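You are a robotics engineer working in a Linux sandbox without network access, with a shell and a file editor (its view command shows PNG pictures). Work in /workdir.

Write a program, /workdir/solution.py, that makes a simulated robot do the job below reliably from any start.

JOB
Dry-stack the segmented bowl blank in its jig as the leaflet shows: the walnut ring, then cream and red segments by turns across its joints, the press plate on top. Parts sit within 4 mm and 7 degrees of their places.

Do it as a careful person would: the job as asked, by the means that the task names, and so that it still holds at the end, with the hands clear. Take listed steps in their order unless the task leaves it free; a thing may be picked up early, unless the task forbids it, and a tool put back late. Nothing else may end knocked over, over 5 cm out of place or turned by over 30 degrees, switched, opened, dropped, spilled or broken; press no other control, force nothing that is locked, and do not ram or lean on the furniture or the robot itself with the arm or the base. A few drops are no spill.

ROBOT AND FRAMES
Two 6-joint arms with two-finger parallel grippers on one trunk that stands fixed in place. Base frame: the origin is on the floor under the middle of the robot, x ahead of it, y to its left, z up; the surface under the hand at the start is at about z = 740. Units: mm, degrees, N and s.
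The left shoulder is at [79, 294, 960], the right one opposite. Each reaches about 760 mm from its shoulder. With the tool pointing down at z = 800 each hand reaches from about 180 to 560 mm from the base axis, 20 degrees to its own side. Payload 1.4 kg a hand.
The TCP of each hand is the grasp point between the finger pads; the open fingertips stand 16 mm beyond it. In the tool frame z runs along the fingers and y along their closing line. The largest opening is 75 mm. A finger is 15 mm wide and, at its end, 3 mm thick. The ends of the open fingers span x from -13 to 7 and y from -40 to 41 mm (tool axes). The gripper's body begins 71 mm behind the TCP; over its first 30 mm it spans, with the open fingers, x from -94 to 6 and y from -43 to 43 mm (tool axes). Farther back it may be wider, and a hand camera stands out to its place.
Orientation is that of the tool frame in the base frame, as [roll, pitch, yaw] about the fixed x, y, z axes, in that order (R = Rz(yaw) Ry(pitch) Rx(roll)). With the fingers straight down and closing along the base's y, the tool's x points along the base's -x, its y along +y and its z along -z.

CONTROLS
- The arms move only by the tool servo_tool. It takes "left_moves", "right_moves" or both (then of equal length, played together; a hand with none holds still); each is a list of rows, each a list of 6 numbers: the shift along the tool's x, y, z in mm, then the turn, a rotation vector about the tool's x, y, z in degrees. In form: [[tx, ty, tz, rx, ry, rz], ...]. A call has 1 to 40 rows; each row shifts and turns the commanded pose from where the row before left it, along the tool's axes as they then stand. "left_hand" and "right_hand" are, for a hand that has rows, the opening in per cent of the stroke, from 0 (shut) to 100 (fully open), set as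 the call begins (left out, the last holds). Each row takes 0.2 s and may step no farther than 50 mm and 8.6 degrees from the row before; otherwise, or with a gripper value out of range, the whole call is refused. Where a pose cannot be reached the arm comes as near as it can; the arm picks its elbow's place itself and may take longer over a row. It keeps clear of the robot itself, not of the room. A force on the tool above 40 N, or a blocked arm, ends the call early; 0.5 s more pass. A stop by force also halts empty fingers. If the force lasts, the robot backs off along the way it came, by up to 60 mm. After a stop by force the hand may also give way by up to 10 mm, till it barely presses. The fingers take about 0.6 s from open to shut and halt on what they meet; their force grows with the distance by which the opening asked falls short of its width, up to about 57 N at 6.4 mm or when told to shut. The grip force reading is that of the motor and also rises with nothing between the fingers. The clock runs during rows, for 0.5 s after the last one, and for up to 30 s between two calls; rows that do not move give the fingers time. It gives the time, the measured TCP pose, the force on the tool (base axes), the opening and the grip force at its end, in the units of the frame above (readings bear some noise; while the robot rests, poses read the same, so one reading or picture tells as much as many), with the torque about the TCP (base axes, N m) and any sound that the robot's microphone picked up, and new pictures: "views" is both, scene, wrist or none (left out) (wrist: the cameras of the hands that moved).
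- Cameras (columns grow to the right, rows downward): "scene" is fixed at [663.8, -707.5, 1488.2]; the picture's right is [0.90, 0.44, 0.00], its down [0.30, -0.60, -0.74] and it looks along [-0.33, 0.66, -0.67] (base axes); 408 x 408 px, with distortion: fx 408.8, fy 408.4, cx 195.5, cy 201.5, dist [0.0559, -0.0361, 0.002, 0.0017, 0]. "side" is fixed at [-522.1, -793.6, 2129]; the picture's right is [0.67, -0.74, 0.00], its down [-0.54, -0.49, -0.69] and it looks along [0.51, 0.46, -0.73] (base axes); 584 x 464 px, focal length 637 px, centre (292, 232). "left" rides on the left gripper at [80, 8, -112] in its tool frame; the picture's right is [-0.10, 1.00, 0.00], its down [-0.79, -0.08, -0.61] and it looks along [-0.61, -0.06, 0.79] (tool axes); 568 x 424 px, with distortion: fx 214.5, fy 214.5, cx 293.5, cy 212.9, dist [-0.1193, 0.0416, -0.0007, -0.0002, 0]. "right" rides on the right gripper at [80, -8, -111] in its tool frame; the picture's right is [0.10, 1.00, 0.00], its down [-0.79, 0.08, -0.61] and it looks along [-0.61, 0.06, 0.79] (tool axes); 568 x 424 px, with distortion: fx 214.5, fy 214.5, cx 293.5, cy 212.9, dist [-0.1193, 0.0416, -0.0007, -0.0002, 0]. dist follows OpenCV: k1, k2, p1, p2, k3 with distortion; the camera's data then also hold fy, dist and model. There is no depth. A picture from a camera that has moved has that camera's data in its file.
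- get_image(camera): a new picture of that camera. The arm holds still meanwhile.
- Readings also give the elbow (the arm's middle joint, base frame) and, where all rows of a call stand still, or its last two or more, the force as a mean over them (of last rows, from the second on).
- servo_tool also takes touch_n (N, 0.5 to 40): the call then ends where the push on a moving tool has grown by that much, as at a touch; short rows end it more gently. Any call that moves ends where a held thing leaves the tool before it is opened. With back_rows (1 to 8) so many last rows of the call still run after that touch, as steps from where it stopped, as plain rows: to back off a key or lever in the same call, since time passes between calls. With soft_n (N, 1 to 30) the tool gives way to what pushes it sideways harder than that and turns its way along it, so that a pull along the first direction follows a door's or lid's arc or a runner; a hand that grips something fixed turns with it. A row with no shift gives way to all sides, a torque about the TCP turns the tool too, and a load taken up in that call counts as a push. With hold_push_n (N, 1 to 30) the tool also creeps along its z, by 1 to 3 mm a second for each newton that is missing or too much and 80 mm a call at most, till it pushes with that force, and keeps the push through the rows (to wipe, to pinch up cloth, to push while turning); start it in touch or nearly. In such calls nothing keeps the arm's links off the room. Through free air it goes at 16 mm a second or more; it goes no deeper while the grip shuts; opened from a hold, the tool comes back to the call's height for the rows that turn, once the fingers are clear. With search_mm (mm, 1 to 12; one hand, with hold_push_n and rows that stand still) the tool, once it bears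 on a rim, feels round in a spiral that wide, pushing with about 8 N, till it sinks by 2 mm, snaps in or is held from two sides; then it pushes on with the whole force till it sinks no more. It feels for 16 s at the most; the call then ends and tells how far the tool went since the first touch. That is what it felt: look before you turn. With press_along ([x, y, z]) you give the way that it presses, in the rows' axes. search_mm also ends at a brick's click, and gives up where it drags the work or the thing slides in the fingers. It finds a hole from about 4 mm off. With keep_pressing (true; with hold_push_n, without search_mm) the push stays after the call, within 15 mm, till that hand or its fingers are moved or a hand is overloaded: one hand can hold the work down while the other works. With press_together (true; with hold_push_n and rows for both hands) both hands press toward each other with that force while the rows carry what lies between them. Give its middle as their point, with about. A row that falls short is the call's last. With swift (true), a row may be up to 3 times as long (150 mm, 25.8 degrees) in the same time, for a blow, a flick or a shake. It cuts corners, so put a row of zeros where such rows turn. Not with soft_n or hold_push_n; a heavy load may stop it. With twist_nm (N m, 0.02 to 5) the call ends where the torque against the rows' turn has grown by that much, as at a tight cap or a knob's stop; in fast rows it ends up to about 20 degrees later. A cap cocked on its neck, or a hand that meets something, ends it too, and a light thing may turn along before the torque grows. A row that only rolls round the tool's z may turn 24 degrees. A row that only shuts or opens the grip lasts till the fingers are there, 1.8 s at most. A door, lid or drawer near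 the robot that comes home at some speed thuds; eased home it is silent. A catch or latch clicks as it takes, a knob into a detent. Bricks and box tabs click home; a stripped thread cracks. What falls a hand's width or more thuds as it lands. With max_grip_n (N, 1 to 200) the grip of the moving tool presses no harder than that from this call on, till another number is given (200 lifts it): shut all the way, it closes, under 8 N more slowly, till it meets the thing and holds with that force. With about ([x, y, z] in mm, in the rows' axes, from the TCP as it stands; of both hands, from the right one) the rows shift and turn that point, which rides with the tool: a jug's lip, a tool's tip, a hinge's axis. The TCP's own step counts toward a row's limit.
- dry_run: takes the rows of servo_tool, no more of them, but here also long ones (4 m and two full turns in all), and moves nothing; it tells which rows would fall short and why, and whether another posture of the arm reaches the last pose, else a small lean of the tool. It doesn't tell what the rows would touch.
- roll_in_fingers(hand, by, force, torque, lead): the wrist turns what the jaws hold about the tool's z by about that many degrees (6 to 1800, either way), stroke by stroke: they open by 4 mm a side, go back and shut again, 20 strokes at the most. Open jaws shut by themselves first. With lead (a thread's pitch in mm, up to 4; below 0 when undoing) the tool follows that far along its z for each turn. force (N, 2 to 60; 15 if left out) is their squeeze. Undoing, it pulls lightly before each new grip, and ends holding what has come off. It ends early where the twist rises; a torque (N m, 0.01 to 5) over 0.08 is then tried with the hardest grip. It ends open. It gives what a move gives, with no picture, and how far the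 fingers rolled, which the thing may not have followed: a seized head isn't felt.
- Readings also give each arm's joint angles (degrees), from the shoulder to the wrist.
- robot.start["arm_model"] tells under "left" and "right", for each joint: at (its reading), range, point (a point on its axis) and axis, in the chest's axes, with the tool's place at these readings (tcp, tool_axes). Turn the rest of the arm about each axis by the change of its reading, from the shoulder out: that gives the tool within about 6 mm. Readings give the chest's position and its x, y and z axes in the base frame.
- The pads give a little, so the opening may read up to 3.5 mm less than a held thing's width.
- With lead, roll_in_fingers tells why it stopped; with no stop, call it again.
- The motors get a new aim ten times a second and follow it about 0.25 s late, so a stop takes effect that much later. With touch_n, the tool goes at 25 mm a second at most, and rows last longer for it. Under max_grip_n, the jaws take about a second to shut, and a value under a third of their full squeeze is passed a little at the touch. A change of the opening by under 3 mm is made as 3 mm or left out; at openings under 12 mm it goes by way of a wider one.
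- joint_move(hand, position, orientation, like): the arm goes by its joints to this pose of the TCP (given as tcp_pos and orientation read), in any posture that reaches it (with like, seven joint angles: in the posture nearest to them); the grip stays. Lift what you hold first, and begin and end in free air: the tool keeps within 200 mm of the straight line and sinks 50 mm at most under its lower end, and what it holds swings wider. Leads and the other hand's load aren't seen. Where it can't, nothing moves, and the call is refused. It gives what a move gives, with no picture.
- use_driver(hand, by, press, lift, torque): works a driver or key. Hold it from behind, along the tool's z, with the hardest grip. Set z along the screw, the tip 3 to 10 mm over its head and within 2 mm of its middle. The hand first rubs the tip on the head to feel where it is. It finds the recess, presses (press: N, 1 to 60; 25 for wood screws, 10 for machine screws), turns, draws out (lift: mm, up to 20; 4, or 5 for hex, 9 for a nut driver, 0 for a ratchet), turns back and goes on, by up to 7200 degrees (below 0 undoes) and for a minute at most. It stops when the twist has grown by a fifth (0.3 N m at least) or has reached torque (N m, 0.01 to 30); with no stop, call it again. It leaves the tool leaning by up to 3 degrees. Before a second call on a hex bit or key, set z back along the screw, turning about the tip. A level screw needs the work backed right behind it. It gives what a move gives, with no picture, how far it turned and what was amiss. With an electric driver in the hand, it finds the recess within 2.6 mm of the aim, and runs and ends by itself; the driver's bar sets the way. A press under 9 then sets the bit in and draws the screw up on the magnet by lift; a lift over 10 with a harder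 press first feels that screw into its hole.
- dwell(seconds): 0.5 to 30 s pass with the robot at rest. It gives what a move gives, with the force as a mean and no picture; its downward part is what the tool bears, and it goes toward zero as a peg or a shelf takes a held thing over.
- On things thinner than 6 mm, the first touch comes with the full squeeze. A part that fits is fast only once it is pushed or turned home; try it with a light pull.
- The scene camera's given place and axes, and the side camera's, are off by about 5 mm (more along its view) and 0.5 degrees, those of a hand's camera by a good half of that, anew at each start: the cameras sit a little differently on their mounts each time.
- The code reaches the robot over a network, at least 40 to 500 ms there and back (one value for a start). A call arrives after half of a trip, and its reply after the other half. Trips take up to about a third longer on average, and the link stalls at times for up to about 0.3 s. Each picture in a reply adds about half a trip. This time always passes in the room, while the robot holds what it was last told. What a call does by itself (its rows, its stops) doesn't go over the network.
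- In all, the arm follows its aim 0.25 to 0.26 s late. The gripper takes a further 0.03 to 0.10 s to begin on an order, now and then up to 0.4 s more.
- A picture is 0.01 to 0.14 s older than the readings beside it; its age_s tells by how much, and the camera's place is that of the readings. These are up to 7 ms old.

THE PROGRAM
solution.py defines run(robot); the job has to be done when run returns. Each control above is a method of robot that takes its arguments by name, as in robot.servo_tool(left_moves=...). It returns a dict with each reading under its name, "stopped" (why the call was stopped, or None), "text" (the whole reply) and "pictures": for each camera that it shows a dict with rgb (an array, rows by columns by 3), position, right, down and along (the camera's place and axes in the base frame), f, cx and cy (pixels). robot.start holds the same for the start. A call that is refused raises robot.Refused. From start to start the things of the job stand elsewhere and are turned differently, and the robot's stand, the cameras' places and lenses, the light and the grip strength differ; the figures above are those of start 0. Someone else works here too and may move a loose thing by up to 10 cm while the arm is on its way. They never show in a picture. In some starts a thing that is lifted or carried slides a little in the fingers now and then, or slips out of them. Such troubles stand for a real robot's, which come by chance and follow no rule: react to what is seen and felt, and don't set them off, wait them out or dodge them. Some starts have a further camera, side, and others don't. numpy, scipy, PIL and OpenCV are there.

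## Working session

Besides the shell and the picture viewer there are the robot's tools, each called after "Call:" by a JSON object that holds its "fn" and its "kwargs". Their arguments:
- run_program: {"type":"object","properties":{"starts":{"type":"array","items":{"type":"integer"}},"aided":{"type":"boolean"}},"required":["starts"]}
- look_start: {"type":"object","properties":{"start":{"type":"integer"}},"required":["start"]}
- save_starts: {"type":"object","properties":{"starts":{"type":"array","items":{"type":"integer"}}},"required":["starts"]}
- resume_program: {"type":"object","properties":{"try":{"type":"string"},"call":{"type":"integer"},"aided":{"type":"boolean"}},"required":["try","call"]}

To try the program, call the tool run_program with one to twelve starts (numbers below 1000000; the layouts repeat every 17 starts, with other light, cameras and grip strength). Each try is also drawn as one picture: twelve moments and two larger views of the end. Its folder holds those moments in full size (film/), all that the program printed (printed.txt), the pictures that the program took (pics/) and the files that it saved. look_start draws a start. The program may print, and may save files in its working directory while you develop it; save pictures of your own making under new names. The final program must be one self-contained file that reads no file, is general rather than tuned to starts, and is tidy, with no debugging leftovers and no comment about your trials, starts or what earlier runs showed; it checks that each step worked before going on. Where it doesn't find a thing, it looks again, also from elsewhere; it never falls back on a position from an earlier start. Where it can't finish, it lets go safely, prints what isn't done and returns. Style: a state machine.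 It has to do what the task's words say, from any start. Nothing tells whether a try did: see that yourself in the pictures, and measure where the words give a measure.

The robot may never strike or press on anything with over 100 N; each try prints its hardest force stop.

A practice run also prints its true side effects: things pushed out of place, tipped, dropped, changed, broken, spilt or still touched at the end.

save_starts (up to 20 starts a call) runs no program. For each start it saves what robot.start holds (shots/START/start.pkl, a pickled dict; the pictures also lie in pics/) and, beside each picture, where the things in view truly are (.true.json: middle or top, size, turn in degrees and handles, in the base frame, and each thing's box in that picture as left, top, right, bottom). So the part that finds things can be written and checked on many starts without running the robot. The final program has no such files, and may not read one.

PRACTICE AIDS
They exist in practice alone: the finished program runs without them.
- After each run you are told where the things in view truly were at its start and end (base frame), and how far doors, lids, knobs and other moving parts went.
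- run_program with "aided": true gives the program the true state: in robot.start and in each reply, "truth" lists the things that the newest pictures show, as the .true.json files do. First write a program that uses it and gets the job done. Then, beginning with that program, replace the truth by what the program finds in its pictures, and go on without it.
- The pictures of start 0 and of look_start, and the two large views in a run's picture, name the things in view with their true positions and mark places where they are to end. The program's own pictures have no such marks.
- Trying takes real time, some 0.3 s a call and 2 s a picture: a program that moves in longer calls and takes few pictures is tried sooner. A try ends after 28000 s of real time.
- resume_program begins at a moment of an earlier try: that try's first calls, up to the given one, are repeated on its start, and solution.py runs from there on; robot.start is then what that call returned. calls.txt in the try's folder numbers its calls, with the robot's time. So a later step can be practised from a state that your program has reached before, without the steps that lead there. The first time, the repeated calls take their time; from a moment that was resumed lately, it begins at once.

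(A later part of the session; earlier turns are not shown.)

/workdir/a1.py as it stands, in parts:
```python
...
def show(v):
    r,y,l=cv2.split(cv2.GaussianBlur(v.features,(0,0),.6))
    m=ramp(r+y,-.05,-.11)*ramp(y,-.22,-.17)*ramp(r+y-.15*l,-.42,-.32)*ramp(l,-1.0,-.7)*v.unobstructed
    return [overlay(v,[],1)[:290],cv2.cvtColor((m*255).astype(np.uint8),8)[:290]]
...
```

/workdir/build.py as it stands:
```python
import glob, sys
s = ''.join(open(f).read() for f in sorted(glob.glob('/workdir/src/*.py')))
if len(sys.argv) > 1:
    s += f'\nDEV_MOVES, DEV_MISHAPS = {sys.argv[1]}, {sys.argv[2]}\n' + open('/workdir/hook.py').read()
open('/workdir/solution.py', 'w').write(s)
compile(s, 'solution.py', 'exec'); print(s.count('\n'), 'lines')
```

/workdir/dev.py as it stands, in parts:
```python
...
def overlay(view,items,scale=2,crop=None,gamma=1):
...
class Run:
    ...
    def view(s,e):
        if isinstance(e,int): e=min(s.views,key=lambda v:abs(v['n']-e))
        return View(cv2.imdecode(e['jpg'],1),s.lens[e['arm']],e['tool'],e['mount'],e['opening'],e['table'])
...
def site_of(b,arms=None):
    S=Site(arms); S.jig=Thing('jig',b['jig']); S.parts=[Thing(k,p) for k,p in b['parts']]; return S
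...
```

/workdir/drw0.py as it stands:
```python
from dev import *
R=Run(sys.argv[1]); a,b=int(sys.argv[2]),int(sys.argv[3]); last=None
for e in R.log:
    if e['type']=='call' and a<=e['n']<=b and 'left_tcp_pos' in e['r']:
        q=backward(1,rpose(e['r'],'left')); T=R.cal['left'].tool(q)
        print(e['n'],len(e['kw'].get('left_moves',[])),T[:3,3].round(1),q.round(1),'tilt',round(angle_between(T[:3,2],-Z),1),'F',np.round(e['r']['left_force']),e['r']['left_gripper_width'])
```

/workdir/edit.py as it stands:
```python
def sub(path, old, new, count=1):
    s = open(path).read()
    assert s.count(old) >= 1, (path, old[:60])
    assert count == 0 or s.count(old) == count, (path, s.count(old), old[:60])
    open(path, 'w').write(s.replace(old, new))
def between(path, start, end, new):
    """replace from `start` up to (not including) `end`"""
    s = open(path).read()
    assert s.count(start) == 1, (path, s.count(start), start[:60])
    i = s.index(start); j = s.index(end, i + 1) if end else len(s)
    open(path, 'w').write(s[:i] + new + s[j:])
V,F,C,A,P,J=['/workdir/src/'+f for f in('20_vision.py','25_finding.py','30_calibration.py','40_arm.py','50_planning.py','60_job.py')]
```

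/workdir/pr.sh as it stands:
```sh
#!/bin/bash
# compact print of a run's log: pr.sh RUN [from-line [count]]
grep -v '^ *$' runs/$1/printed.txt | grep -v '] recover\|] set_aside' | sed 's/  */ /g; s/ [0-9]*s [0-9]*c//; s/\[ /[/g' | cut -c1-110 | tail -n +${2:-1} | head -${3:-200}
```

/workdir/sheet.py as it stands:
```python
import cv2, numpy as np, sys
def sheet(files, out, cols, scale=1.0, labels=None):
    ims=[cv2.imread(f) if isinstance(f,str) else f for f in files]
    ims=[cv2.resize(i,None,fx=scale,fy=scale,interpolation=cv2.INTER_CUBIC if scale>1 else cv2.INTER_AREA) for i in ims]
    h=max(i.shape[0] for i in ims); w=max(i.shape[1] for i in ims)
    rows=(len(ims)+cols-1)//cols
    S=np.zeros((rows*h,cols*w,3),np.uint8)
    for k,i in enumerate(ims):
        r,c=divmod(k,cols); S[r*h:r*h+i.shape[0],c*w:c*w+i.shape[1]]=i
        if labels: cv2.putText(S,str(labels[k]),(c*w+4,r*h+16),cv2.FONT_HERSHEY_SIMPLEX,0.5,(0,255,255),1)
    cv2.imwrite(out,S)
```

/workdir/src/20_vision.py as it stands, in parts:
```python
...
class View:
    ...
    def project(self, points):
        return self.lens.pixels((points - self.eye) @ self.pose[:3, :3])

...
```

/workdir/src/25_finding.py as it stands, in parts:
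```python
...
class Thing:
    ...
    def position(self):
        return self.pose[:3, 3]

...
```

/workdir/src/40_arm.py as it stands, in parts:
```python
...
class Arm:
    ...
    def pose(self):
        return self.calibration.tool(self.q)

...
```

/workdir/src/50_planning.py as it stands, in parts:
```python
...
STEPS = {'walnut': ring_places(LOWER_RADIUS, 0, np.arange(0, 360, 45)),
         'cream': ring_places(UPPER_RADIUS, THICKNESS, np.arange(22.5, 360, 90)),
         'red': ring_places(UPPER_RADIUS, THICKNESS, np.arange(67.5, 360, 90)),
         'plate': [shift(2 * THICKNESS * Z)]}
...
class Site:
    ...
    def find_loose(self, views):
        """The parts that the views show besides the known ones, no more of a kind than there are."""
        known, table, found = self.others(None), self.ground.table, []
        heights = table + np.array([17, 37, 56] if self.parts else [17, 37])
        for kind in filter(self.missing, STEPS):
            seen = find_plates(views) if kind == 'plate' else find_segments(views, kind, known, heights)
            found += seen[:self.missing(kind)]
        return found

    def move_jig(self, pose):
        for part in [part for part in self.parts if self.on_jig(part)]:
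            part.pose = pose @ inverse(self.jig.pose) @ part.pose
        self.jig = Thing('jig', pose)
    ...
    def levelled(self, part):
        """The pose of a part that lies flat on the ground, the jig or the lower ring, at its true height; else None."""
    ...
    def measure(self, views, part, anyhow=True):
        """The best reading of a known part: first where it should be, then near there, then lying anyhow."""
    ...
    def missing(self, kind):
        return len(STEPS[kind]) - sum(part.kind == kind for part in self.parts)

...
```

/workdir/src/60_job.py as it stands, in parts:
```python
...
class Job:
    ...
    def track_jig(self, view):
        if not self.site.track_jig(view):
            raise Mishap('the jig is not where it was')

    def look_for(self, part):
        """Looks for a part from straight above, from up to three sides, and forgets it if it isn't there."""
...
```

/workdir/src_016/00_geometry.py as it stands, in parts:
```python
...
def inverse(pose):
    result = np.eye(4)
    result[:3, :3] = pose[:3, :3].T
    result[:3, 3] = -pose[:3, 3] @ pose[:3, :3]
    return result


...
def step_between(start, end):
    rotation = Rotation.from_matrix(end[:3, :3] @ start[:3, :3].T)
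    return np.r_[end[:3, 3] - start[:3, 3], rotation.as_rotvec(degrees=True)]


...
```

```bash
cd /workdir && cat > /tmp/e6.py <<'EOF'
from edit import *
sub(P, "            found += seen[:self.missing(kind)]\n        return found\n", "            found += seen[:self.missing(kind)]\n        for part in found:\n            level = self.levelled(part)\n            part.pose = part.pose if level is None else level\n        return found\n")
EOF
PYTHONPATH=/workdir python /tmp/e6.py && python build.py 45 8 && rm -rf src_018 && cp -r src src_018 && cat > pr2.sh <<'EOF'
#!/bin/bash
# one-line digest of runs: only the unusual lines
for r in "$@"; do
echo "== $r: $(grep -c '] plan' runs/$r/printed.txt) plans, $(grep -c '] verify' runs/$r/printed.txt) verifies, $(grep -c -- '-> spot' runs/$r/printed.txt) spots"
grep -v '^ *$' runs/$r/printed.txt | grep -B1 -v '] recover\|] set_aside\|] plan\|] inspect\|] verify\|] calibrate\|] fit_plate\|] finish\|] survey\|look_for.*True' | grep -v '^--' | sed 's/  */ /g; s/ [0-9]*s [0-9]*c//; s/\[ /[/g' | cut -c1-120 | head -${N:-24}
done
EOF
chmod +x pr2.sh
```

```text
2096 lines
```

Call:
{"fn": "run_program", "kwargs": {"starts": [26,33,27,7,2,14,3,6], "aided": true}}

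```text
start 26: the program ran to its end; ended at 1563 s after 784 calls; force stops 0; side effects: none; picture: runs/018_start26/film.png
truly, at the start (base frame, mm): ring jig middle [316.0, 142.0, 779.0], turned 67.0 degrees; walnut segment middle [193.0, 368.0, 758.0], turned -151.0 degrees; walnut segment middle [230.0, 448.0, 758.0], turned -95.0 degrees; walnut segment middle [214.0, 509.0, 758.0], turned -171.0 degrees; walnut segment middle [290.0, 358.0, 758.0], turned -94.0 degrees; walnut segment middle [290.0, 448.0, 758.0], turned -87.0 degrees; walnut segment middle [294.0, 559.0, 758.0], turned 79.0 degrees; walnut segment middle [335.0, 399.0, 758.0], turned 108.0 degrees; walnut segment middle [396.0, 401.0, 758.0], turned -33.0 degrees; maple segment middle [198.0, -111.0, 758.0], turned -99.0 degrees; padauk segment middle [184.0, -198.0, 756.0], turned 34.0 degrees; maple segment middle [301.0, -53.0, 758.0], turned -82.0 degrees; padauk segment middle [318.0, -194.0, 758.0], turned -97.0 degrees; maple segment middle [365.0, -51.0, 758.0], turned -94.0 degrees; padauk segment middle [369.0, -155.0, 758.0], turned -87.0 degrees; maple segment middle [431.0, -31.0, 758.0], turned -127.0 degrees
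truly, at the end (base frame, mm): ring jig middle [316.0, 142.0, 779.0], turned 67.0 degrees; walnut segment middle [299.0, 184.0, 775.0], turned -157.0 degrees; walnut segment middle [274.0, 159.0, 775.0], turned -113.0 degrees; walnut segment middle [275.0, 124.0, 775.0], turned -68.0 degrees; walnut segment middle [359.0, 160.0, 775.0], turned 112.0 degrees; walnut segment middle [333.0, 99.0, 775.0], turned 22.0 degrees; walnut segment middle [333.0, 184.0, 775.0], turned 158.0 degrees; walnut segment middle [298.0, 99.0, 775.0], turned -23.0 degrees; maple segment middle [316.0, 195.0, 793.0], turned -180.0 degrees; maple segment middle [318.0, 88.0, 793.0], turned 0.0 degrees; padauk segment middle [277.0, 103.0, 793.0], turned -44.0 degrees; maple segment middle [263.0, 140.0, 793.0], turned -91.0 degrees; padauk segment middle [356.0, 104.0, 793.0], turned 45.0 degrees; maple segment middle [372.0, 142.0, 793.0], turned 90.0 degrees; padauk segment middle [279.0, 178.0, 793.0], turned -135.0 degrees; press plate middle [316.0, 142.0, 822.0], turned -13.0 degrees

start 33: the program ran to its end; ended at 2354 s after 1210 calls; force stops 0; side effects: none; picture: runs/018_start33/film.png
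truly, at the start (base frame, mm): ring jig middle [480.0, 22.0, 779.0], turned -90.0 degrees; walnut segment middle [369.0, 217.0, 758.0], turned -90.0 degrees; walnut segment middle [371.0, 307.0, 758.0], turned -96.0 degrees; walnut segment middle [361.0, 430.0, 758.0], turned 149.0 degrees; walnut segment middle [437.0, 195.0, 758.0], turned 66.0 degrees; walnut segment middle [431.0, 306.0, 758.0], turned -88.0 degrees; walnut segment middle [432.0, 396.0, 758.0], turned -94.0 degrees; walnut segment middle [494.0, 215.0, 758.0], turned -87.0 degrees; walnut segment middle [589.0, 184.0, 758.0], turned 13.0 degrees; maple segment middle [398.0, -217.0, 758.0], turned 22.0 degrees; padauk segment middle [395.0, -318.0, 758.0], turned 110.0 degrees; maple segment middle [456.0, -188.0, 758.0], turned -80.0 degrees; padauk segment middle [479.0, -306.0, 758.0], turned -81.0 degrees; maple segment middle [520.0, -183.0, 758.0], turned -92.0 degrees; padauk segment middle [580.0, -355.0, 753.0], turned -172.0 degrees; maple segment middle [589.0, -152.0, 758.0], turned 91.0 degrees
truly, at the end (base frame, mm): ring jig middle [413.0, -26.0, 779.0], turned -81.0 degrees; walnut segment middle [375.0, 2.0, 775.0], turned -126.0 degrees; walnut segment middle [368.0, -32.0, 775.0], turned -82.0 degrees; walnut segment middle [458.0, -18.0, 775.0], turned 100.0 degrees; walnut segment middle [405.0, 19.0, 775.0], turned -171.0 degrees; walnut segment middle [386.0, -63.0, 775.0], turned -36.0 degrees; walnut segment middle [451.0, -52.0, 775.0], turned 55.0 degrees; walnut segment middle [439.0, 12.0, 775.0], turned 144.0 degrees; walnut segment middle [420.0, -72.0, 775.0], turned 9.0 degrees; maple segment middle [367.0, -55.0, 793.0], turned -60.0 degrees; padauk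 segment middle [399.0, -79.0, 793.0], turned -15.0 degrees; maple segment middle [385.0, 21.0, 793.0], turned -150.0 degrees; padauk segment middle [362.0, -11.0, 793.0], turned -105.0 degrees; maple segment middle [438.0, -73.0, 793.0], turned 30.0 degrees; padauk segment middle [425.0, 25.0, 793.0], turned 165.0 degrees; maple segment middle [458.0, 1.0, 793.0], turned 122.0 degrees

start 27: the program ran to its end; ended at 3532 s after 1496 calls; force stops 0; side effects: none; picture: runs/018_start27/film.png
truly, at the start (base frame, mm): ring jig middle [452.0, 3.0, 779.0], turned 104.0 degrees; walnut segment middle [299.0, 167.0, 754.0], turned -162.0 degrees; walnut segment middle [352.0, 300.0, 758.0], turned 55.0 degrees; walnut segment middle [312.0, 404.0, 758.0], turned -83.0 degrees; walnut segment middle [388.0, 230.0, 758.0], turned -89.0 degrees; walnut segment middle [402.0, 334.0, 758.0], turned -78.0 degrees; walnut segment middle [375.0, 461.0, 758.0], turned 157.0 degrees; walnut segment middle [452.0, 236.0, 758.0], turned -81.0 degrees; walnut segment middle [557.0, 215.0, 758.0], turned -105.0 degrees; maple segment middle [325.0, -221.0, 758.0], turned -156.0 degrees; padauk segment middle [317.0, -384.0, 753.0], turned 171.0 degrees; maple segment middle [409.0, -206.0, 758.0], turned -84.0 degrees; padauk segment middle [409.0, -310.0, 758.0], turned -90.0 degrees; maple segment middle [473.0, -206.0, 758.0], turned -96.0 degrees; padauk segment middle [441.0, -412.0, 749.0], turned 74.0 degrees; maple segment middle [554.0, -246.0, 758.0], turned -69.0 degrees
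truly, at the end (base frame, mm): ring jig middle [416.0, 35.0, 779.0], turned 114.0 degrees; walnut segment middle [436.0, -6.0, 775.0], turned 25.0 degrees; walnut segment middle [374.0, 18.0, 775.0], turned -68.0 degrees; walnut segment middle [399.0, -6.0, 775.0], turned -22.0 degrees; walnut segment middle [399.0, 78.0, 775.0], turned -157.0 degrees; walnut segment middle [374.0, 53.0, 775.0], turned -112.0 degrees; walnut segment middle [458.0, 54.0, 775.0], turned 114.0 degrees; walnut segment middle [460.0, 19.0, 775.0], turned 69.0 degrees; maple segment middle [379.0, 71.0, 793.0], turned -133.0 degrees; padauk segment middle [471.0, 36.0, 793.0], turned 91.0 degrees; maple segment middle [454.0, -1.0, 793.0], turned 47.0 degrees; padauk segment middle [364.0, 33.0, 793.0], turned -89.0 degrees; maple segment middle [455.0, 74.0, 793.0], turned 136.0 degrees; padauk segment middle [417.0, 89.0, 793.0], turned -179.0 degrees; maple segment middle [381.0, -3.0, 793.0], turned -44.0 degrees; padauk segment middle [418.0, -19.0, 793.0], turned 2.0 degrees

start 7: the program ran to its end; ended at 2328 s after 1062 calls; force stops 0; side effects: none; picture: runs/018_start7/film.png
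truly, at the start (base frame, mm): ring jig middle [456.0, 138.0, 779.0], turned -45.0 degrees; walnut segment middle [278.0, 368.0, 758.0], turned -142.0 degrees; walnut segment middle [318.0, 436.0, 758.0], turned -153.0 degrees; walnut segment middle [316.0, 541.0, 758.0], turned -87.0 degrees; walnut segment middle [351.0, 353.0, 758.0], turned -28.0 degrees; walnut segment middle [377.0, 451.0, 758.0], turned -86.0 degrees; walnut segment middle [391.0, 591.0, 758.0], turned -154.0 degrees; walnut segment middle [416.0, 375.0, 758.0], turned -21.0 degrees; walnut segment middle [517.0, 334.0, 758.0], turned -4.0 degrees; maple segment middle [345.0, -56.0, 758.0], turned -85.0 degrees; padauk segment middle [300.0, -226.0, 755.0], turned -153.0 degrees; maple segment middle [409.0, -56.0, 758.0], turned -84.0 degrees; padauk segment middle [399.0, -195.0, 758.0], turned -111.0 degrees; maple segment middle [473.0, -56.0, 758.0], turned -96.0 degrees; padauk segment middle [511.0, -164.0, 758.0], turned 144.0 degrees; maple segment middle [545.0, -28.0, 758.0], turned 48.0 degrees
truly, at the end (base frame, mm): ring jig middle [456.0, 138.0, 779.0], turned -45.0 degrees; walnut segment middle [424.0, 170.0, 775.0], turned -135.0 degrees; walnut segment middle [456.0, 184.0, 775.0], turned -180.0 degrees; walnut segment middle [489.0, 105.0, 775.0], turned 45.0 degrees; walnut segment middle [457.0, 91.0, 775.0], turned 0.0 degrees; walnut segment middle [426.0, 107.0, 775.0], turned -45.0 degrees; walnut segment middle [488.0, 169.0, 775.0], turned 135.0 degrees; walnut segment middle [411.0, 138.0, 775.0], turned -90.0 degrees; walnut segment middle [503.0, 137.0, 775.0], turned 90.0 degrees; maple segment middle [405.0, 116.0, 793.0], turned -67.0 degrees;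 padauk segment middle [435.0, 89.0, 793.0], turned -22.0 degrees; maple segment middle [476.0, 88.0, 793.0], turned 22.0 degrees; padauk segment middle [478.0, 188.0, 793.0], turned 157.0 degrees; maple segment middle [436.0, 187.0, 793.0], turned -158.0 degrees; padauk segment middle [506.0, 116.0, 793.0], turned 67.0 degrees; maple segment middle [507.0, 157.0, 793.0], turned 112.0 degrees

start 2: the program ran to its end; ended at 1506 s after 819 calls; force stops 0; side effects: none; picture: runs/018_start2/film.png
truly, at the start (base frame, mm): ring jig middle [387.0, 141.0, 779.0], turned 6.0 degrees; walnut segment middle [280.0, 308.0, 758.0], turned -89.0 degrees; walnut segment middle [280.0, 398.0, 758.0], turned -95.0 degrees; walnut segment middle [269.0, 463.0, 758.0], turned -180.0 degrees; walnut segment middle [328.0, 323.0, 758.0], turned -75.0 degrees; walnut segment middle [340.0, 398.0, 758.0], turned -87.0 degrees; walnut segment middle [356.0, 477.0, 758.0], turned -34.0 degrees; walnut segment middle [382.0, 336.0, 758.0], turned 79.0 degrees; walnut segment middle [450.0, 304.0, 758.0], turned 81.0 degrees; maple segment middle [262.0, -72.0, 758.0], turned 164.0 degrees; padauk segment middle [295.0, -230.0, 758.0], turned 128.0 degrees; maple segment middle [355.0, -92.0, 758.0], turned -82.0 degrees; padauk segment middle [328.0, -309.0, 749.0], turned -28.0 degrees; maple segment middle [419.0, -90.0, 758.0], turned -94.0 degrees; padauk segment middle [429.0, -257.0, 757.0], turned 92.0 degrees; maple segment middle [501.0, -119.0, 758.0], turned -8.0 degrees
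truly, at the end (base frame, mm): ring jig middle [387.0, 141.0, 779.0], turned 6.0 degrees; walnut segment middle [351.0, 168.0, 775.0], turned -129.0 degrees; walnut segment middle [424.0, 112.0, 775.0], turned 51.0 degrees; walnut segment middle [381.0, 186.0, 775.0], turned -174.0 degrees; walnut segment middle [342.0, 135.0, 775.0], turned -84.0 degrees; walnut segment middle [359.0, 105.0, 775.0], turned -39.0 degrees; walnut segment middle [393.0, 95.0, 775.0], turned 6.0 degrees; walnut segment middle [416.0, 178.0, 775.0], turned 141.0 degrees; walnut segment middle [434.0, 146.0, 775.0], turned 96.0 degrees; maple segment middle [361.0, 189.0, 793.0], turned -151.0 degrees; padauk segment middle [404.0, 193.0, 793.0], turned 164.0 degrees; maple segment middle [340.0, 115.0, 793.0], turned -61.0 degrees; padauk segment middle [337.0, 155.0, 793.0], turned -106.0 degrees; maple segment middle [413.0, 94.0, 793.0], turned 28.0 degrees; padauk segment middle [372.0, 90.0, 793.0], turned -17.0 degrees; maple segment middle [435.0, 167.0, 793.0], turned 118.0 degrees

start 14: the program ran to its end; ended at 1762 s after 965 calls; force stops 0; side effects: none; picture: runs/018_start14/film.png
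truly, at the start (base frame, mm): ring jig middle [450.0, 73.0, 779.0], turned -74.0 degrees; walnut segment middle [312.0, 297.0, 758.0], turned -180.0 degrees; walnut segment middle [330.0, 344.0, 758.0], turned 176.0 degrees; walnut segment middle [329.0, 419.0, 758.0], turned -112.0 degrees; walnut segment middle [364.0, 226.0, 758.0], turned 173.0 degrees; walnut segment middle [398.0, 354.0, 758.0], turned -85.0 degrees; walnut segment middle [395.0, 444.0, 758.0], turned -91.0 degrees; walnut segment middle [467.0, 267.0, 758.0], turned -84.0 degrees; walnut segment middle [531.0, 269.0, 758.0], turned -90.0 degrees; maple segment middle [280.0, -188.0, 758.0], turned 95.0 degrees; padauk segment middle [289.0, -351.0, 755.0], turned -152.0 degrees; maple segment middle [397.0, -149.0, 758.0], turned -94.0 degrees; padauk segment middle [403.0, -333.0, 758.0], turned 166.0 degrees; maple segment middle [456.0, -170.0, 758.0], turned -93.0 degrees; padauk segment middle [461.0, -274.0, 758.0], turned -86.0 degrees; maple segment middle [520.0, -167.0, 758.0], turned -92.0 degrees
truly, at the end (base frame, mm): ring jig middle [450.0, 73.0, 779.0], turned -74.0 degrees; walnut segment middle [438.0, 118.0, 775.0], turned -165.0 degrees; walnut segment middle [473.0, 113.0, 775.0], turned 151.0 degrees; walnut segment middle [411.0, 97.0, 775.0], turned -121.0 degrees; walnut segment middle [495.0, 86.0, 775.0], turned 106.0 degrees; walnut segment middle [406.0, 62.0, 775.0], turned -76.0 degrees; walnut segment middle [491.0, 51.0, 775.0], turned 61.0 degrees; walnut segment middle [426.0, 34.0, 775.0], turned -31.0 degrees; walnut segment middle [463.0, 30.0, 775.0], turned 16.0 degrees; maple segment middle [493.0, 108.0, 793.0], turned 129.0 degrees; padauk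 segment middle [456.0, 126.0, 793.0], turned 174.0 degrees; maple segment middle [483.0, 29.0, 793.0], turned 39.0 degrees; padauk segment middle [504.0, 69.0, 793.0], turned 83.0 degrees; maple segment middle [407.0, 40.0, 793.0], turned -52.0 degrees; padauk segment middle [443.0, 20.0, 793.0], turned -6.0 degrees; maple segment middle [417.0, 116.0, 793.0], turned -141.0 degrees

start 3: the program ran to its end; ended at 1881 s after 841 calls; force stops 0; side effects: none; picture: runs/018_start3/film.png
truly, at the start (base frame, mm): ring jig middle [342.0, 136.0, 779.0], turned 27.0 degrees; walnut segment middle [203.0, 318.0, 758.0], turned -55.0 degrees; walnut segment middle [236.0, 452.0, 758.0], turned 67.0 degrees; walnut segment middle [223.0, 552.0, 758.0], turned 37.0 degrees; walnut segment middle [291.0, 341.0, 758.0], turned -97.0 degrees; walnut segment middle [295.0, 431.0, 758.0], turned -90.0 degrees; walnut segment middle [315.0, 553.0, 758.0], turned 37.0 degrees; walnut segment middle [355.0, 338.0, 758.0], turned -89.0 degrees; walnut segment middle [415.0, 362.0, 758.0], turned 12.0 degrees; maple segment middle [243.0, -24.0, 758.0], turned 149.0 degrees; padauk segment middle [230.0, -168.0, 758.0], turned 55.0 degrees; maple segment middle [309.0, -56.0, 758.0], turned -84.0 degrees; padauk segment middle [361.0, -266.0, 749.0], turned 19.0 degrees; maple segment middle [373.0, -56.0, 758.0], turned -96.0 degrees; padauk segment middle [378.0, -199.0, 758.0], turned -135.0 degrees; maple segment middle [463.0, -100.0, 758.0], turned -17.0 degrees
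truly, at the end (base frame, mm): ring jig middle [342.0, 136.0, 779.0], turned 27.0 degrees; walnut segment middle [384.0, 155.0, 775.0], turned 116.0 degrees; walnut segment middle [386.0, 121.0, 775.0], turned 71.0 degrees; walnut segment middle [298.0, 149.0, 775.0], turned -108.0 degrees; walnut segment middle [355.0, 179.0, 775.0], turned 162.0 degrees; walnut segment middle [363.0, 94.0, 775.0], turned 27.0 degrees; walnut segment middle [321.0, 175.0, 775.0], turned -153.0 degrees; walnut segment middle [328.0, 92.0, 775.0], turned -18.0 degrees; maple segment middle [338.0, 189.0, 793.0], turned -175.0 degrees; padauk segment middle [377.0, 177.0, 793.0], turned 140.0 degrees; maple segment middle [397.0, 141.0, 793.0], turned 94.0 degrees; padauk segment middle [303.0, 171.0, 793.0], turned -130.0 degrees; maple segment middle [290.0, 131.0, 793.0], turned -85.0 degrees; padauk segment middle [385.0, 102.0, 793.0], turned 50.0 degrees; maple segment middle [348.0, 83.0, 793.0], turned 4.0 degrees; padauk segment middle [308.0, 94.0, 793.0], turned -40.0 degrees

start 6: the program ran to its end; ended at 1631 s after 804 calls; force stops 0; side effects: none; picture: runs/018_start6/film.png
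truly, at the start (base frame, mm): ring jig middle [347.0, 110.0, 779.0], turned -156.0 degrees; walnut segment middle [216.0, 355.0, 758.0], turned -94.0 degrees; walnut segment middle [223.0, 445.0, 758.0], turned -100.0 degrees; walnut segment middle [230.0, 535.0, 758.0], turned -93.0 degrees; walnut segment middle [276.0, 350.0, 758.0], turned -99.0 degrees; walnut segment middle [283.0, 440.0, 758.0], turned -92.0 degrees; walnut segment middle [290.0, 530.0, 758.0], turned -98.0 degrees; walnut segment middle [351.0, 369.0, 758.0], turned 151.0 degrees; walnut segment middle [405.0, 340.0, 758.0], turned -97.0 degrees; maple segment middle [234.0, -129.0, 758.0], turned -9.0 degrees; padauk segment middle [217.0, -246.0, 758.0], turned 157.0 degrees; maple segment middle [309.0, -106.0, 758.0], turned -84.0 degrees; padauk segment middle [309.0, -210.0, 758.0], turned -90.0 degrees; maple segment middle [373.0, -106.0, 758.0], turned -96.0 degrees; padauk segment middle [397.0, -212.0, 758.0], turned 24.0 degrees; maple segment middle [437.0, -106.0, 758.0], turned -95.0 degrees
truly, at the end (base frame, mm): ring jig middle [347.0, 110.0, 779.0], turned -156.0 degrees; walnut segment middle [363.0, 153.0, 775.0], turned 160.0 degrees; walnut segment middle [328.0, 150.0, 775.0], turned -156.0 degrees; walnut segment middle [391.0, 94.0, 775.0], turned 69.0 degrees; walnut segment middle [331.0, 66.0, 775.0], turned -21.0 degrees; walnut segment middle [366.0, 67.0, 775.0], turned 25.0 degrees; walnut segment middle [390.0, 128.0, 775.0], turned 114.0 degrees; walnut segment middle [304.0, 125.0, 775.0], turned -111.0 degrees; walnut segment middle [306.0, 90.0, 775.0], turned -66.0 degrees; maple segment middle [295.0, 108.0, 793.0], turned -88.0 degrees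; padauk segment middle [383.0, 149.0, 793.0], turned 137.0 degrees; maple segment middle [349.0, 55.0, 793.0], turned 2.0 degrees; padauk segment middle [312.0, 72.0, 793.0], turned -43.0 degrees; maple segment middle [346.0, 164.0, 793.0], turned -178.0 degrees; padauk segment middle [388.0, 74.0, 793.0], turned 47.0 degrees; maple segment middle [402.0, 112.0, 793.0], turned 92.0 degrees
```

```bash
cd /workdir && ./pr2.sh 018_start{26,33,27,7,2,14,3,6}
```

```text
== 018_start26: 23 plans, 6 verifies, 4 spots
[783] verify None worst [2.1 0.7 0.4 2.2]
The blank is stacked and the press plate is on.
== 018_start33: 28 plans, 15 verifies, 4 spots
[54] plan jig [479.9 20.5 766. ] tilt 0 left cost 0.7 lean 0 -> spot [433.9 59.1 766. ]
[66] draw_jig [479.9 20.5] -> [433.9 59.1] at [436.1 59.8 766.5]
[310] plan walnut [432. 396.9 758.8] tilt 0 left cost 4.7 lean 10 -> jig [32.5 -32.5 9. ]
fit_segment: the part is blocked on its way
[363] plan walnut [320.4 65.6 749.8] tilt 0 left cost 4.1 lean 10 -> jig [32.5 -32.5 9. ]
fit_segment: the part is blocked on its way
[651] plan cream [587.3 -151.5 758.8] tilt 0 right cost 4.5 lean 20 -> jig [49.4 20.5 27. ]
grip: the fingers are blocked on their way to the part
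[927] plan jig [400.5 -33.1 766.5] tilt 0 right cost 0.7 lean 0 -> spot [456.8 -0.6 766.5]
[937] draw_jig [400.5 -33.1] -> [456.8 -0.6] at [399.7 -33.1 766.5]
draw_jig: the right arm did not get where it was sent
[971] plan jig [402.7 -32.3 766.4] tilt 0 right cost 0.7 lean 0 -> spot [459. 0.2 766.4]
[983] draw_jig [402.7 -32.3] -> [459. 0.2] at [402.9 -31.6 766.5]
draw_jig: the right arm did not get where it was sent
[1209] verify None worst [1.8 0.7 0.4 2. ]
The blank is stacked and the press plate is on.
== 018_start27: 36 plans, 20 verifies, 8 spots
[53] plan jig [454.4 1.1 766.2] tilt 0 left cost 0.6 lean 0 -> spot [416.1 33.3 766.2]
[66] draw_jig [454.4 1.1] -> [416.1 33.3] at [413.5 37.6 764.4]
[305] plan walnut [560.3 216. 757.3] tilt 0 left cost 2.3 lean 0 -> jig [32.5 -32.5 9. ]
fit_segment: the part is blocked on its way
 [414] look_for walnut [300.5 167.3 752.7] True
fit_segment: the part is blocked on its way
[645] plan cream [470.6 -206.1 757.3] tilt 0 right cost 1.2 lean 0 -> spot [322. -56. 748.3]
grip: the fingers do not hold the cream part
[1397] plan jig [416. 35.3 765.2] tilt 0 left cost 0.4 lean 0 -> spot [431.4 22.4 765.2]
[1408] draw_jig [416. 35.3] -> [431.4 22.4] at [418. 32.3 764.8]
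draw_jig: the left arm did not get where it was sent
[1443] plan jig [416.4 36.2 765.2] tilt 0 left cost 0.4 lean 0 -> spot [431.7 23.3 765.2]
[1458] draw_jig [416.4 36.2] -> [431.7 23.3] at [420.3 30.6 764.7]
[1495] verify None worst [2.1 0.8 0.4 1.3]
The blank is stacked and the press plate is on.
== 018_start7: 29 plans, 12 verifies, 7 spots
[1061] verify None worst [1.8 3.5 2. 1.3]
The blank is stacked and the press plate is on.
== 018_start2: 25 plans, 7 verifies, 5 spots
[818] verify None worst [1.8 0.8 0.2 1.1]
The blank is stacked and the press plate is on.
== 018_start14: 24 plans, 6 verifies, 4 spots
[299] plan walnut [399.4 445.5 758.9] tilt 0 left cost 5.9 lean 0 -> jig [32.5 -32.5 9. ]
fit_segment: the part is blocked on its way
[557] plan cream [312.8 -60.1 750.7] tilt 0 left cost 1.4 lean 10 -> jig [20.5 -49.4 27. ]
fit_segment: the part lies askew in the fingers
[964] verify None worst [2.3 0.8 0.3 1.8]
The blank is stacked and the press plate is on.
== 018_start3: 23 plans, 6 verifies, 5 spots
[252] plan walnut [234.6 453.5 752. ] tilt 1 left cost 3.0 lean 10 -> jig [45.9 0. 9. ]
grip: the fingers do not hold the walnut part
[840] verify None worst [1.5 0.8 0.2 1.4]
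The blank is stacked and the press plate is on.
== 018_start6: 23 plans, 9 verifies, 3 spots
[54] plan walnut [272.1 350.9 757.9] tilt 0 left cost 1.2 lean 0 -> jig [-32.5 -32.5 9. ]
grip: the fingers do not hold the walnut part
[803] verify None worst [2.3 0.8 0.4 0.8]
The blank is stacked and the press plate is on.
```

```bash
cd /workdir && sed -i "s/'left_tcp_pos' in e\['r'\]:/'left_tcp_pos' in e['r']:\n        h=sys.argv[4] if len(sys.argv)>4 else 'left'/; s/backward(1,rpose(e\['r'\],'left'))/backward(R.cal[h].side,rpose(e['r'],h))/; s/R.cal\['left'\]/R.cal[h]/; s/'left_moves'/h+'_moves'/; s/'left_force'/h+'_force'/; s/'left_gripper_width'/h+'_gripper_width'/" drw0.py && python drw0.py 018_start33 934 938 right; python drw0.py 018_start27 1403 1409;  python drw0.py 018_start27 1451 1458; python drw0.py 018_start27 61 66; python an1.py 018_start33 328 338 | sed 's/  */ /g'
```

```text
934 7 [403.3 -34.4 823.4] [  44.5   38.4   88.7   50.7   90.9 -102.1] tilt 0.1 F [-0. -0. -1.] 23.5
935 6 [403.1 -34.9 823.5] [  44.5   38.4   88.7   50.8   90.9 -102.1] tilt 0.1 F [-2. -2.  1.] 9.5
936 25 [412.8 -32.4 823.8] [  43.    53.    63.    74.4   88.8 -102.5] tilt 12.5 F [-6. -2.  3.] 10.9
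937 0 [409.9 -33.2 823.9] [  43.1   53.2   62.7   75.2   88.5 -102.4] tilt 13.3 F [-3. -1. -0.] 10.9
938 3 [409.5 -33.  823.9] [  43.1   53.1   62.8   75.2   88.5 -102.4] tilt 13.3 F [-2. -2. -0.] 24.8
1403 7 [413.   31.2 822. ] [32.1 41.8 83.  53.4 89.1 93.9] tilt 0.2 F [-1.  0.  0.] 24.0
1404 6 [414.   30.6 822.4] [32.1 41.9 82.9 53.3 89.1 93.9] tilt 0.0 F [ 2. -2. -0.] 9.6
1405 10 [415.2  29.9 822.3] [32.1 46.3 75.  61.1 89.1 93.9] tilt 4.3 F [0. 0. 0.] 10.0
1406 16 [416.5  28.5 822. ] [32.3 50.9 67.1 68.4 89.6 93.8] tilt 8.2 F [-4.  3.  2.] 10.4
1407 21 [418.   27.5 822.3] [32.4 55.8 58.2 75.9 89.8 93.6] tilt 11.8 F [-9.  7.  1.] 10.8
1408 0 [415.8  29.4 822.6] [32.3 55.9 58.2 76.6 89.8 93.4] tilt 12.5 F [-4.  2.  1.] 10.8
1409 3 [415.7  29.6 822.6] [32.4 55.8 58.3 76.6 89.9 93.4] tilt 12.5 F [-1.  1.  0.] 24.8
1451 2 [414.1  31.2 820.2] [31.8 42.1 83.1 52.9 88.5 93.7] tilt 0.6 F [-0. -1. -1.] 24.0
1452 6 [414.3  31.  820.2] [31.8 42.1 83.2 52.8 88.6 93.7] tilt 0.5 F [-3.  2.  1.] 9.6
1453 10 [415.2  29.2 820.1] [32.  46.3 75.6 60.1 88.6 93.5] tilt 4.0 F [-3.  3. -0.] 10.0
1454 15 [416.6  28.8 819.9] [31.9 50.4 68.5 66.7 88.6 93. ] tilt 7.5 F [-6.  5.  3.] 10.8
1455 20 [419.   27.6 820.3] [31.9 54.9 60.5 73.5 88.5 92.8] tilt 10.8 F [-7.  5.  1.] 11.2
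1456 2 [416.4  28.3 821. ] [31.9 54.9 60.5 74.  88.5 92.3] tilt 11.3 F [ 4. -3.  1.] 11.2
1457 3 [419.   27.2 819.3] [31.9 54.9 60.7 73.1 88.4 92.3] tilt 10.6 F [ 6. -3. -0.] 24.0
1458 8 [424.4  24.1 848.3] [31.8 55.3 53.4 80.  88.4 92.2] tilt 10.5 F [-1.  2. -1.] 24.0
61 6 [451.3  -2.3 820.1] [ 33.3  51.7  65.5  60.7  89.3 105.7] tilt 0.2 F [-4.  3.  0.] 9.6
62 20 [437.2  14.4 821. ] [ 32.4  41.2  85.1  45.7  88.9 105.5] tilt 6.0 F [ 4. -1. -0.] 10.4
63 22 [412.2  34.1 822. ] [ 32.3  35.3  94.7  42.9  89.6 105.3] tilt 5.1 F [ 1. -1.  0.] 10.0
64 1 [413.6  32.8 822.2] [ 32.4  35.3  94.7  42.5  89.8 105.4] tilt 5.6 F [-2.  2. -1.] 10.0
65 3 [413.1  33.6 821.9] [ 32.3  35.3  94.8  42.6  89.7 105.5] tilt 5.4 F [-2.  0. -1.] 24.0
66 8 [411.4  33.9 848.5] [ 32.3  32.7  92.4  47.8  89.7 105.4] tilt 5.2 F [ 3. -1.  0.] 24.0
328 fit_s 2 [-0.9 8. 14.2 -1.4 -0.2 -0.3] dq [-0. 1.6 -0. 0.2 -0. 0. ] Fz -1 
329 fit_s 2 [-0.9 10.6 16. -0.9 -0.3 -0.2] dq [-0. 0.1 -0.5 -0.1 -0.1 -0. ] Fz -1 
330 carry 8 [ 41.5 -165.2 88.8 -0.8 1.1 -157.8] dq [ 0. -6.8 3. 3.8 0. 0. ] Fz 0 
331 carry 40 [ 2.2 -15.6 93.6 -3. 1.6 14.6] dq [ 17. -44. 75.1 -34. 18.7 -170.4] Fz -1 
332 carry 9 [ 0.5 -1.8 91.7 -0.8 0.1 0.1] dq [ 0.8 -4.3 7.1 -3. 1.4 -13.9] Fz 0 
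333 set_a 9 [ 0.3 0.8 20.7 0. 0.2 0. ] dq [ 0.1 9.4 5.6 -14.2 -0.1 -0. ] Fz -1 
334 set_a 9 [ 0.4 0.7 -1.3 0.1 0.1 0.1] dq [ 0.1 3.6 0.8 -4.3 0.1 0.1] Fz 1 
335 relea 3 [ 0.2 0.5 -1.3 0.1 0.1 0.1] dq [ 0. 0. -0. 0. 0. 0.] Fz 1 
336 relea 8 [ 0.7 0.6 27.4 0. 0.1 0.1] dq [-0.1 -4.6 -1.2 5.7 -0. -0. ] Fz 0 
337 inspe 8 [325.4 64. 847.8] dq [-0.1 -7.3 -4.5 11.6 0.1 -0.1] Fz -1 
```

View /workdir/runs/018_start7/film.png

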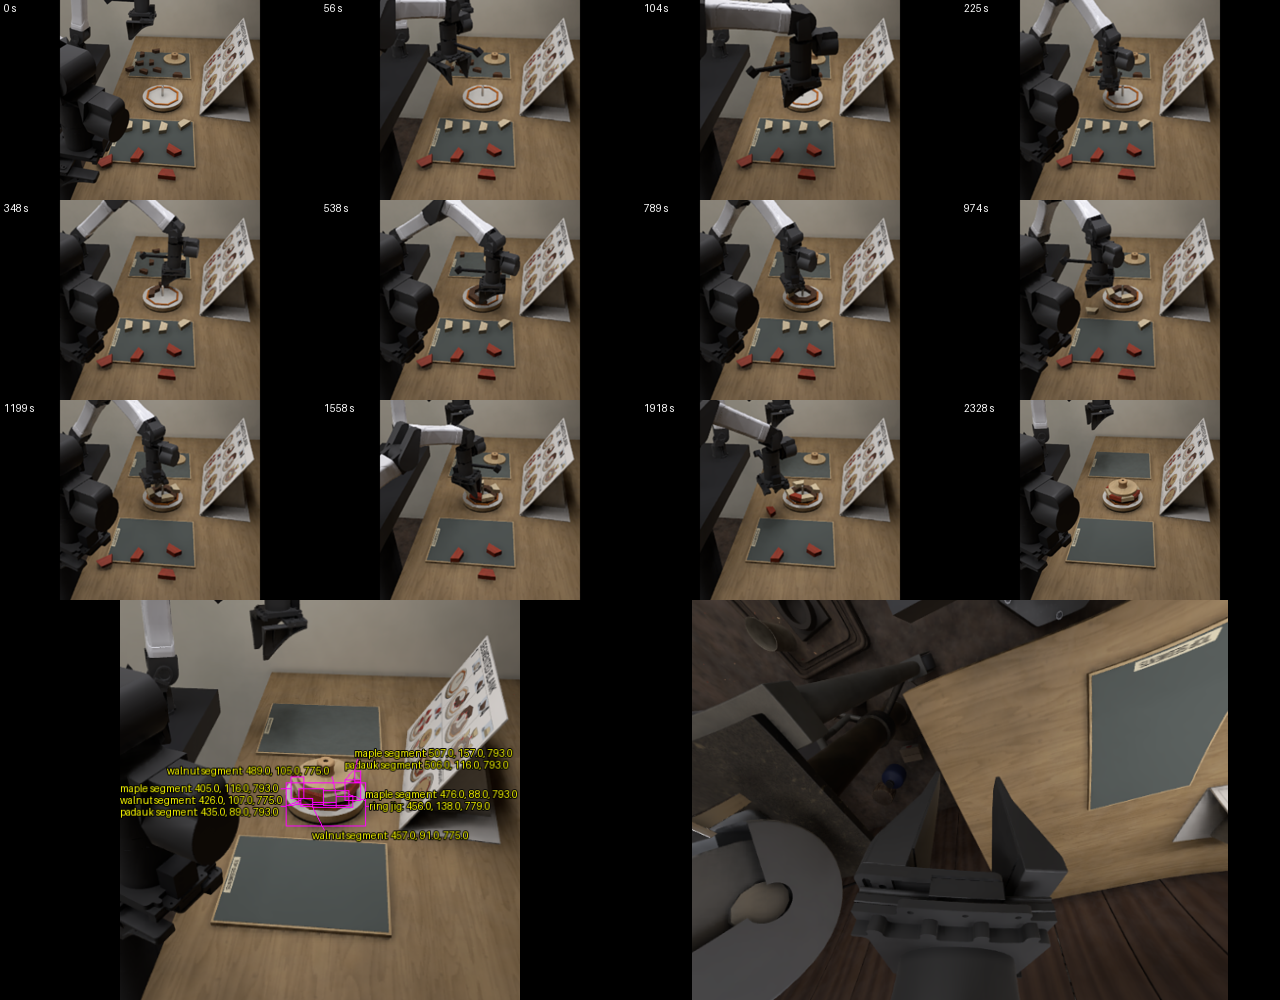

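```bash
cd /workdir && ./pr.sh 018_start7 | tail -8; N=$(grep 'fit_plate' runs/018_start7/printed.txt | tail -1 | sed 's/\[\([0-9]*\).*/\1/'); python an1.py 018_start7 $((N-9)) $((N+2)) | sed 's/  */ /g'; cat > show5.py <<'EOF'
from dev import *
# last views of a run with the believed plate
R=Run(sys.argv[1]); ims=[]
for e in R.views[-4:]:
    v=R.view(e); S=site_of(e['before']); f=S.track_jig(v); p=[p for p in S.parts if p.kind=='plate'][0]
    m=S.measure([v],p); print(e['n'],step_between(np.eye(4),inverse(S.jig.pose)@m.pose).round(1),round(m.merit,2),f and (round(f.support,2),f.count))
    ims.append(overlay(v,[(p.shape,S.jig.pose@STEPS['plate'][0])],2,(v.project(S.jig.position[None]+30*Z)[0],130),0.7))
cv2.imwrite('v/show.png',np.vstack([np.hstack(ims[:2]),np.hstack(ims[2:])]))
EOF
python show5.py 018_start7
```

```text
[1022] inspect miss [0.3 0.2 0.1 0.2]
[1029] verify plate worst [1.8 3.5 2. 1.3]
[1029] plan plate [499.7 505.5 748.2] tilt 0 left cost 0.5 lean 0 -> jig [0. 0. 36.]
[1049] fit_plate 
[1053] inspect miss [-0.2 -0. -1. -0. ]
[1061] verify None worst [1.8 3.5 2. 1.3]
The blank is stacked and the press plate is on.
[1062] finish 
1040 carry 9 [ 91.4 -353.6 24.4 1.7 0.8 -159.5] dq [-0. -3.3 -7.6 11.2 -0.1 0.1] Fz 0 
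1041 carry 40 [ 0.8 0.9 24.7 0.4 -0.3 -0. ] dq [ 37.2 -13.5 23.3 -10.9 -0.8 196.6] Fz -1 
 take_ [ 0.9 -0.3 23.6 0.9 -0.4 -0. ] true q [18. 37. 82. 62. 92. 98.]
1043 fit_p 5 [-0. -1.7 19.5 -0.1 -0.1 0.2] dq [ 0.3 0. 0.8 -1.1 1. 0.5] Fz -1 
1044 fit_p 2 [-0.1 -0.6 19.6 0.3 -0.1 -0.1] dq [-0.1 0.1 -0.1 0. -0.4 -0.3] Fz -1 
1045 fit_p 2 [ 0.2 -0.8 19.5 0.4 -0.1 -0.2] dq [-0.1 -0.1 0.1 -0.1 -0.1 -0.2] Fz -2 
1046 fit_p 2 [ 0. -0.3 19.7 0.6 -0.2 -0. ] dq [-0. 0.1 -0.2 0.2 -0.2 0.2] Fz -1 
 take_ [-0.1 1. 20.2 0.7 -0.1 -0. ] true q [18. 37. 82. 61. 92. 99.]
1048 fit_p 12 [-0.1 0.5 -1.8 0.2 -0.2 0.1] dq [ 0.2 1.7 2.4 -4. 0.5 0.3] Fz 1 
1049 fit_p 1 [-0. 0.8 -1.6 0.2 -0.2 -0. ] dq [ 0. -0. -0. 0. 0. -0.1] Fz -1 
1050 relea 3 [-0.1 0.5 -1.5 0.3 -0.2 0.1] dq [-0.1 -0. 0. -0. -0.1 0. ] Fz -1 
1051 relea 8 [ 0.1 0.5 26.4 0.3 -0.1 0.1] dq [-0. -2.1 -3.1 5.1 0. -0. ] Fz -2 
1053 [  0.2  -0.1  35.    0.2  -0.4 160. ] 0.72 (np.float64(1.0), 50)
1057 [  0.5   0.5  34.4   0.6  -1.  160. ] 0.7 (np.float64(0.99), 42)
1059 [  0.4   0.5  34.9   0.1  -0.1 160. ] 0.81 (np.float64(0.95), 22)
1061 [  0.1   0.3  35.    0.3   0.5 160. ] 0.76 (np.float64(0.98), 51)
```

```bash
cd /workdir && python an1.py 018_start33 319 329 | sed 's/  */ /g'; python an1.py 018_start27 314 326 | sed 's/  */ /g';  python an1.py 018_start14 308 330 | sed 's/  */ /g' | head -16
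```

```text
319 carry 8 [-359.4 -281.8 66.8 -0.4 0.1 -147.4] dq [ 0.1 -6.8 -4.9 11.4 -0.1 0.1] Fz 0 
320 carry 39 [-0.5 0.7 64.2 -0. 0.2 -0.1] dq [ 42.2 40.1 -69.8 31.4 -20.3 189.6] Fz 1 
 take_ [-1.1 -0.6 63.7 0.3 0. 0.2] true [-2.3 -0.7 64.5 1. ] q [37. 64. 37. 76. 79. 85.]
322 fit_s 7 [-0.9 14.8 25.3 0.5 0. 0.1] dq [ 0. 8.8 -8.6 -0.4 -0. -0.1] Fz -1 
323 fit_s 2 [-2.1 14.6 26.1 0.5 -0. -0. ] dq [-0.1 -0.3 0.5 -0.2 -0. -0.2] Fz 0 
324 fit_s 2 [-1.4 10.1 13.9 -1.4 -0.5 -0. ] dq [-0.1 3. -3. 2. -0.5 -0.1] Fz -1 
325 fit_s 2 [-1.1 12.8 19.3 -0.6 -0.6 -0.2] dq [ 0. -0.1 -1. 0.3 -0.1 -0.1] Fz -1 
326 fit_s 2 [-1.2 8.2 14.2 -1.6 -0.8 -0.1] dq [-0.1 -0.7 2.6 -0.9 -0.2 -0.1] Fz -1 
327 fit_s 2 [-0.7 13.1 27.9 0.3 -0.2 -0.3] dq [ 0.2 -2.2 1.1 -0.8 0.6 0.1] Fz 1 
328 fit_s 2 [-0.9 8. 14.2 -1.4 -0.2 -0.3] dq [-0. 1.6 -0. 0.2 -0. 0. ] Fz -1 
329 fit_s 2 [-0.9 10.6 16. -0.9 -0.3 -0.2] dq [-0. 0.1 -0.5 -0.1 -0.1 -0. ] Fz -1 
314 grip 2 [559.6 218.1 771.1] dq [-0. 0.1 0. 0.1 0. -0. ] Fz -1 
315 grip 6 [560.5 218.4 772.4] dq [-0.1 0. -0.4 0.2 -0. 0. ] Fz 0 
316 grip 7 [560. 217.5 792.2] dq [ 0.1 -1.6 -1.6 3.2 0.1 0. ] Fz 0 
317 carry 9 [-219.8 23.2 65.1 0. -0.2 -174.1] dq [ -0.1 -2.2 -10.4 12.5 -0. -0.1] Fz 0 
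318 carry 40 [ 0.2 1.4 62.8 0. -0.1 -0.6] dq [ 16.7 -8. 15.3 -7.5 0. 190.2] Fz 0 
319 carry 4 [-0. 1.7 62.2 0. -0.2 -0. ] dq [-0.1 -0.1 0.2 -0.2 -0.1 0.5] Fz 0 
 take_ [-1.2 1.5 62.3 0.2 0.5 -0.1] true [ 0.1 1.3 63.5 -1. ] q [31. 51. 60. 67. 89. 98.]
321 fit_s 7 [ 1.3 15. 21.5 0.2 0.1 -0. ] dq [-0.1 6.1 -1.9 -4.3 -0.4 0. ] Fz -1 
322 fit_s 2 [ 0.2 10.1 21.6 -0.8 0.5 -0.3] dq [ 0.1 -0.1 0. 1.1 0.3 -0.3] Fz 1 
323 fit_s 2 [ 0.4 12.9 22.3 -0.2 0.6 -0.3] dq [ 0. 0. -0.2 -0.4 0.2 0. ] Fz -1 
324 fit_s 10 [-0.7 13.5 3. 0.1 0.2 -0. ] dq [-0.2 1. 2.7 -4. -0.4 0.1] Fz 3 
 take_ [ 1.2 13.3 3.8 0.1 0.1 -0.4] true [ 3.1 13.1 5.5 -1. ] q [31. 58. 61. 60. 89. 98.]
 touch [ 0.4 13.5 5. 0. 0.2 -0.2] true [ 3.1 13.1 5.5 -1. ] q [31. 58. 61. 60. 89. 98.]
326 fit_s 5 [ 0.2 12.1 6.2 -0.2 0.1 -0.2] dq [-0. -0.3 0.2 0.2 -0.1 -0. ] Fz -1 
308 carry 8 [-300.2 -277.1 66.8 -0.4 -0.3 -152.7] dq [ 0. -6.5 -5.1 11.5 -0.1 -0.1] Fz 0 
309 carry 40 [ 1.3 0. 66.7 0.2 -0.4 -0.1] dq [ 41.5 38.9 -68.4 29.1 -0.8 194.1] Fz -1 
 take_ [ 1.9 -1.3 65.3 0.7 0.2 0.1] true [ 2.6 -1. 66.5 0. ] q [26. 64. 35. 84. 91. 85.]
311 fit_s 7 [ 0.3 12.7 27.1 0.4 -0. -0.1] dq [ -0.1 9.9 -10.8 1.3 -0.2 -0.3] Fz 0 
312 fit_s 2 [ 0.4 11. 20.1 -0.3 -0. -0.1] dq [ 0. 0.9 -0.2 -0. 0.1 0. ] Fz -1 
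313 fit_s 10 [-0.1 16.6 8. 1.2 -0. -0. ] dq [-0. -1.5 5.7 -5.7 -0.1 0. ] Fz 2 
 take_ [ 1.3 12.1 5.3 0.5 0.1 -0.3] true [ 2. 12.4 5.5 0. ] q [25. 74. 29. 79. 91. 85.]
 touch [-2.1 16.9 5. 1.2 -0.1 0. ] true [ 2. 12.4 5.5 0. ] q [25. 74. 29. 79. 91. 85.]
315 fit_s 5 [-0.4 8.7 2.4 -0.7 -0.1 -0.1] dq [0.1 0.1 0.4 1.4 0.1 0.1] Fz -1 
316 fit_s 2 [-1.8 12.8 11.1 0.7 -0.2 0.2] dq [-0.2 -1.6 1.3 -1. -0.1 0.1] Fz 0 
317 fit_s 2 [ 0. 8. 3.2 -0.3 -0.7 0.3] dq [-0. -0.1 2.1 -0.9 -0.5 0.1] Fz -2 
318 fit_s 2 [-0.4 7.7 2.6 -0.2 -0.7 0.3] dq [-0. -0.5 1.1 -0.7 -0. -0. ] Fz -1 
319 fit_s 2 [ 0.8 9.2 6.1 0.4 -0.8 0.3] dq [ 0.1 -0.8 0.9 -0.6 -0.2 0.1] Fz 0 
320 fit_s 2 [ 0. 10.3 6.6 0.5 -0.6 0.3] dq [-0. 0.4 -0.9 0.4 0.2 0. ] Fz -1 
321 fit_s 2 [ 0.4 11.8 9.2 0.9 -0.6 0.2] dq [ 0.1 -0.2 -0.2 -0. 0.1 -0. ] Fz 0 
 take_ [-0.6 15.8 12.1 1.4 -0.6 0.2] true [ 3. 10.6 13.5 0. ] q [26. 71. 34. 78. 90. 85.]
```

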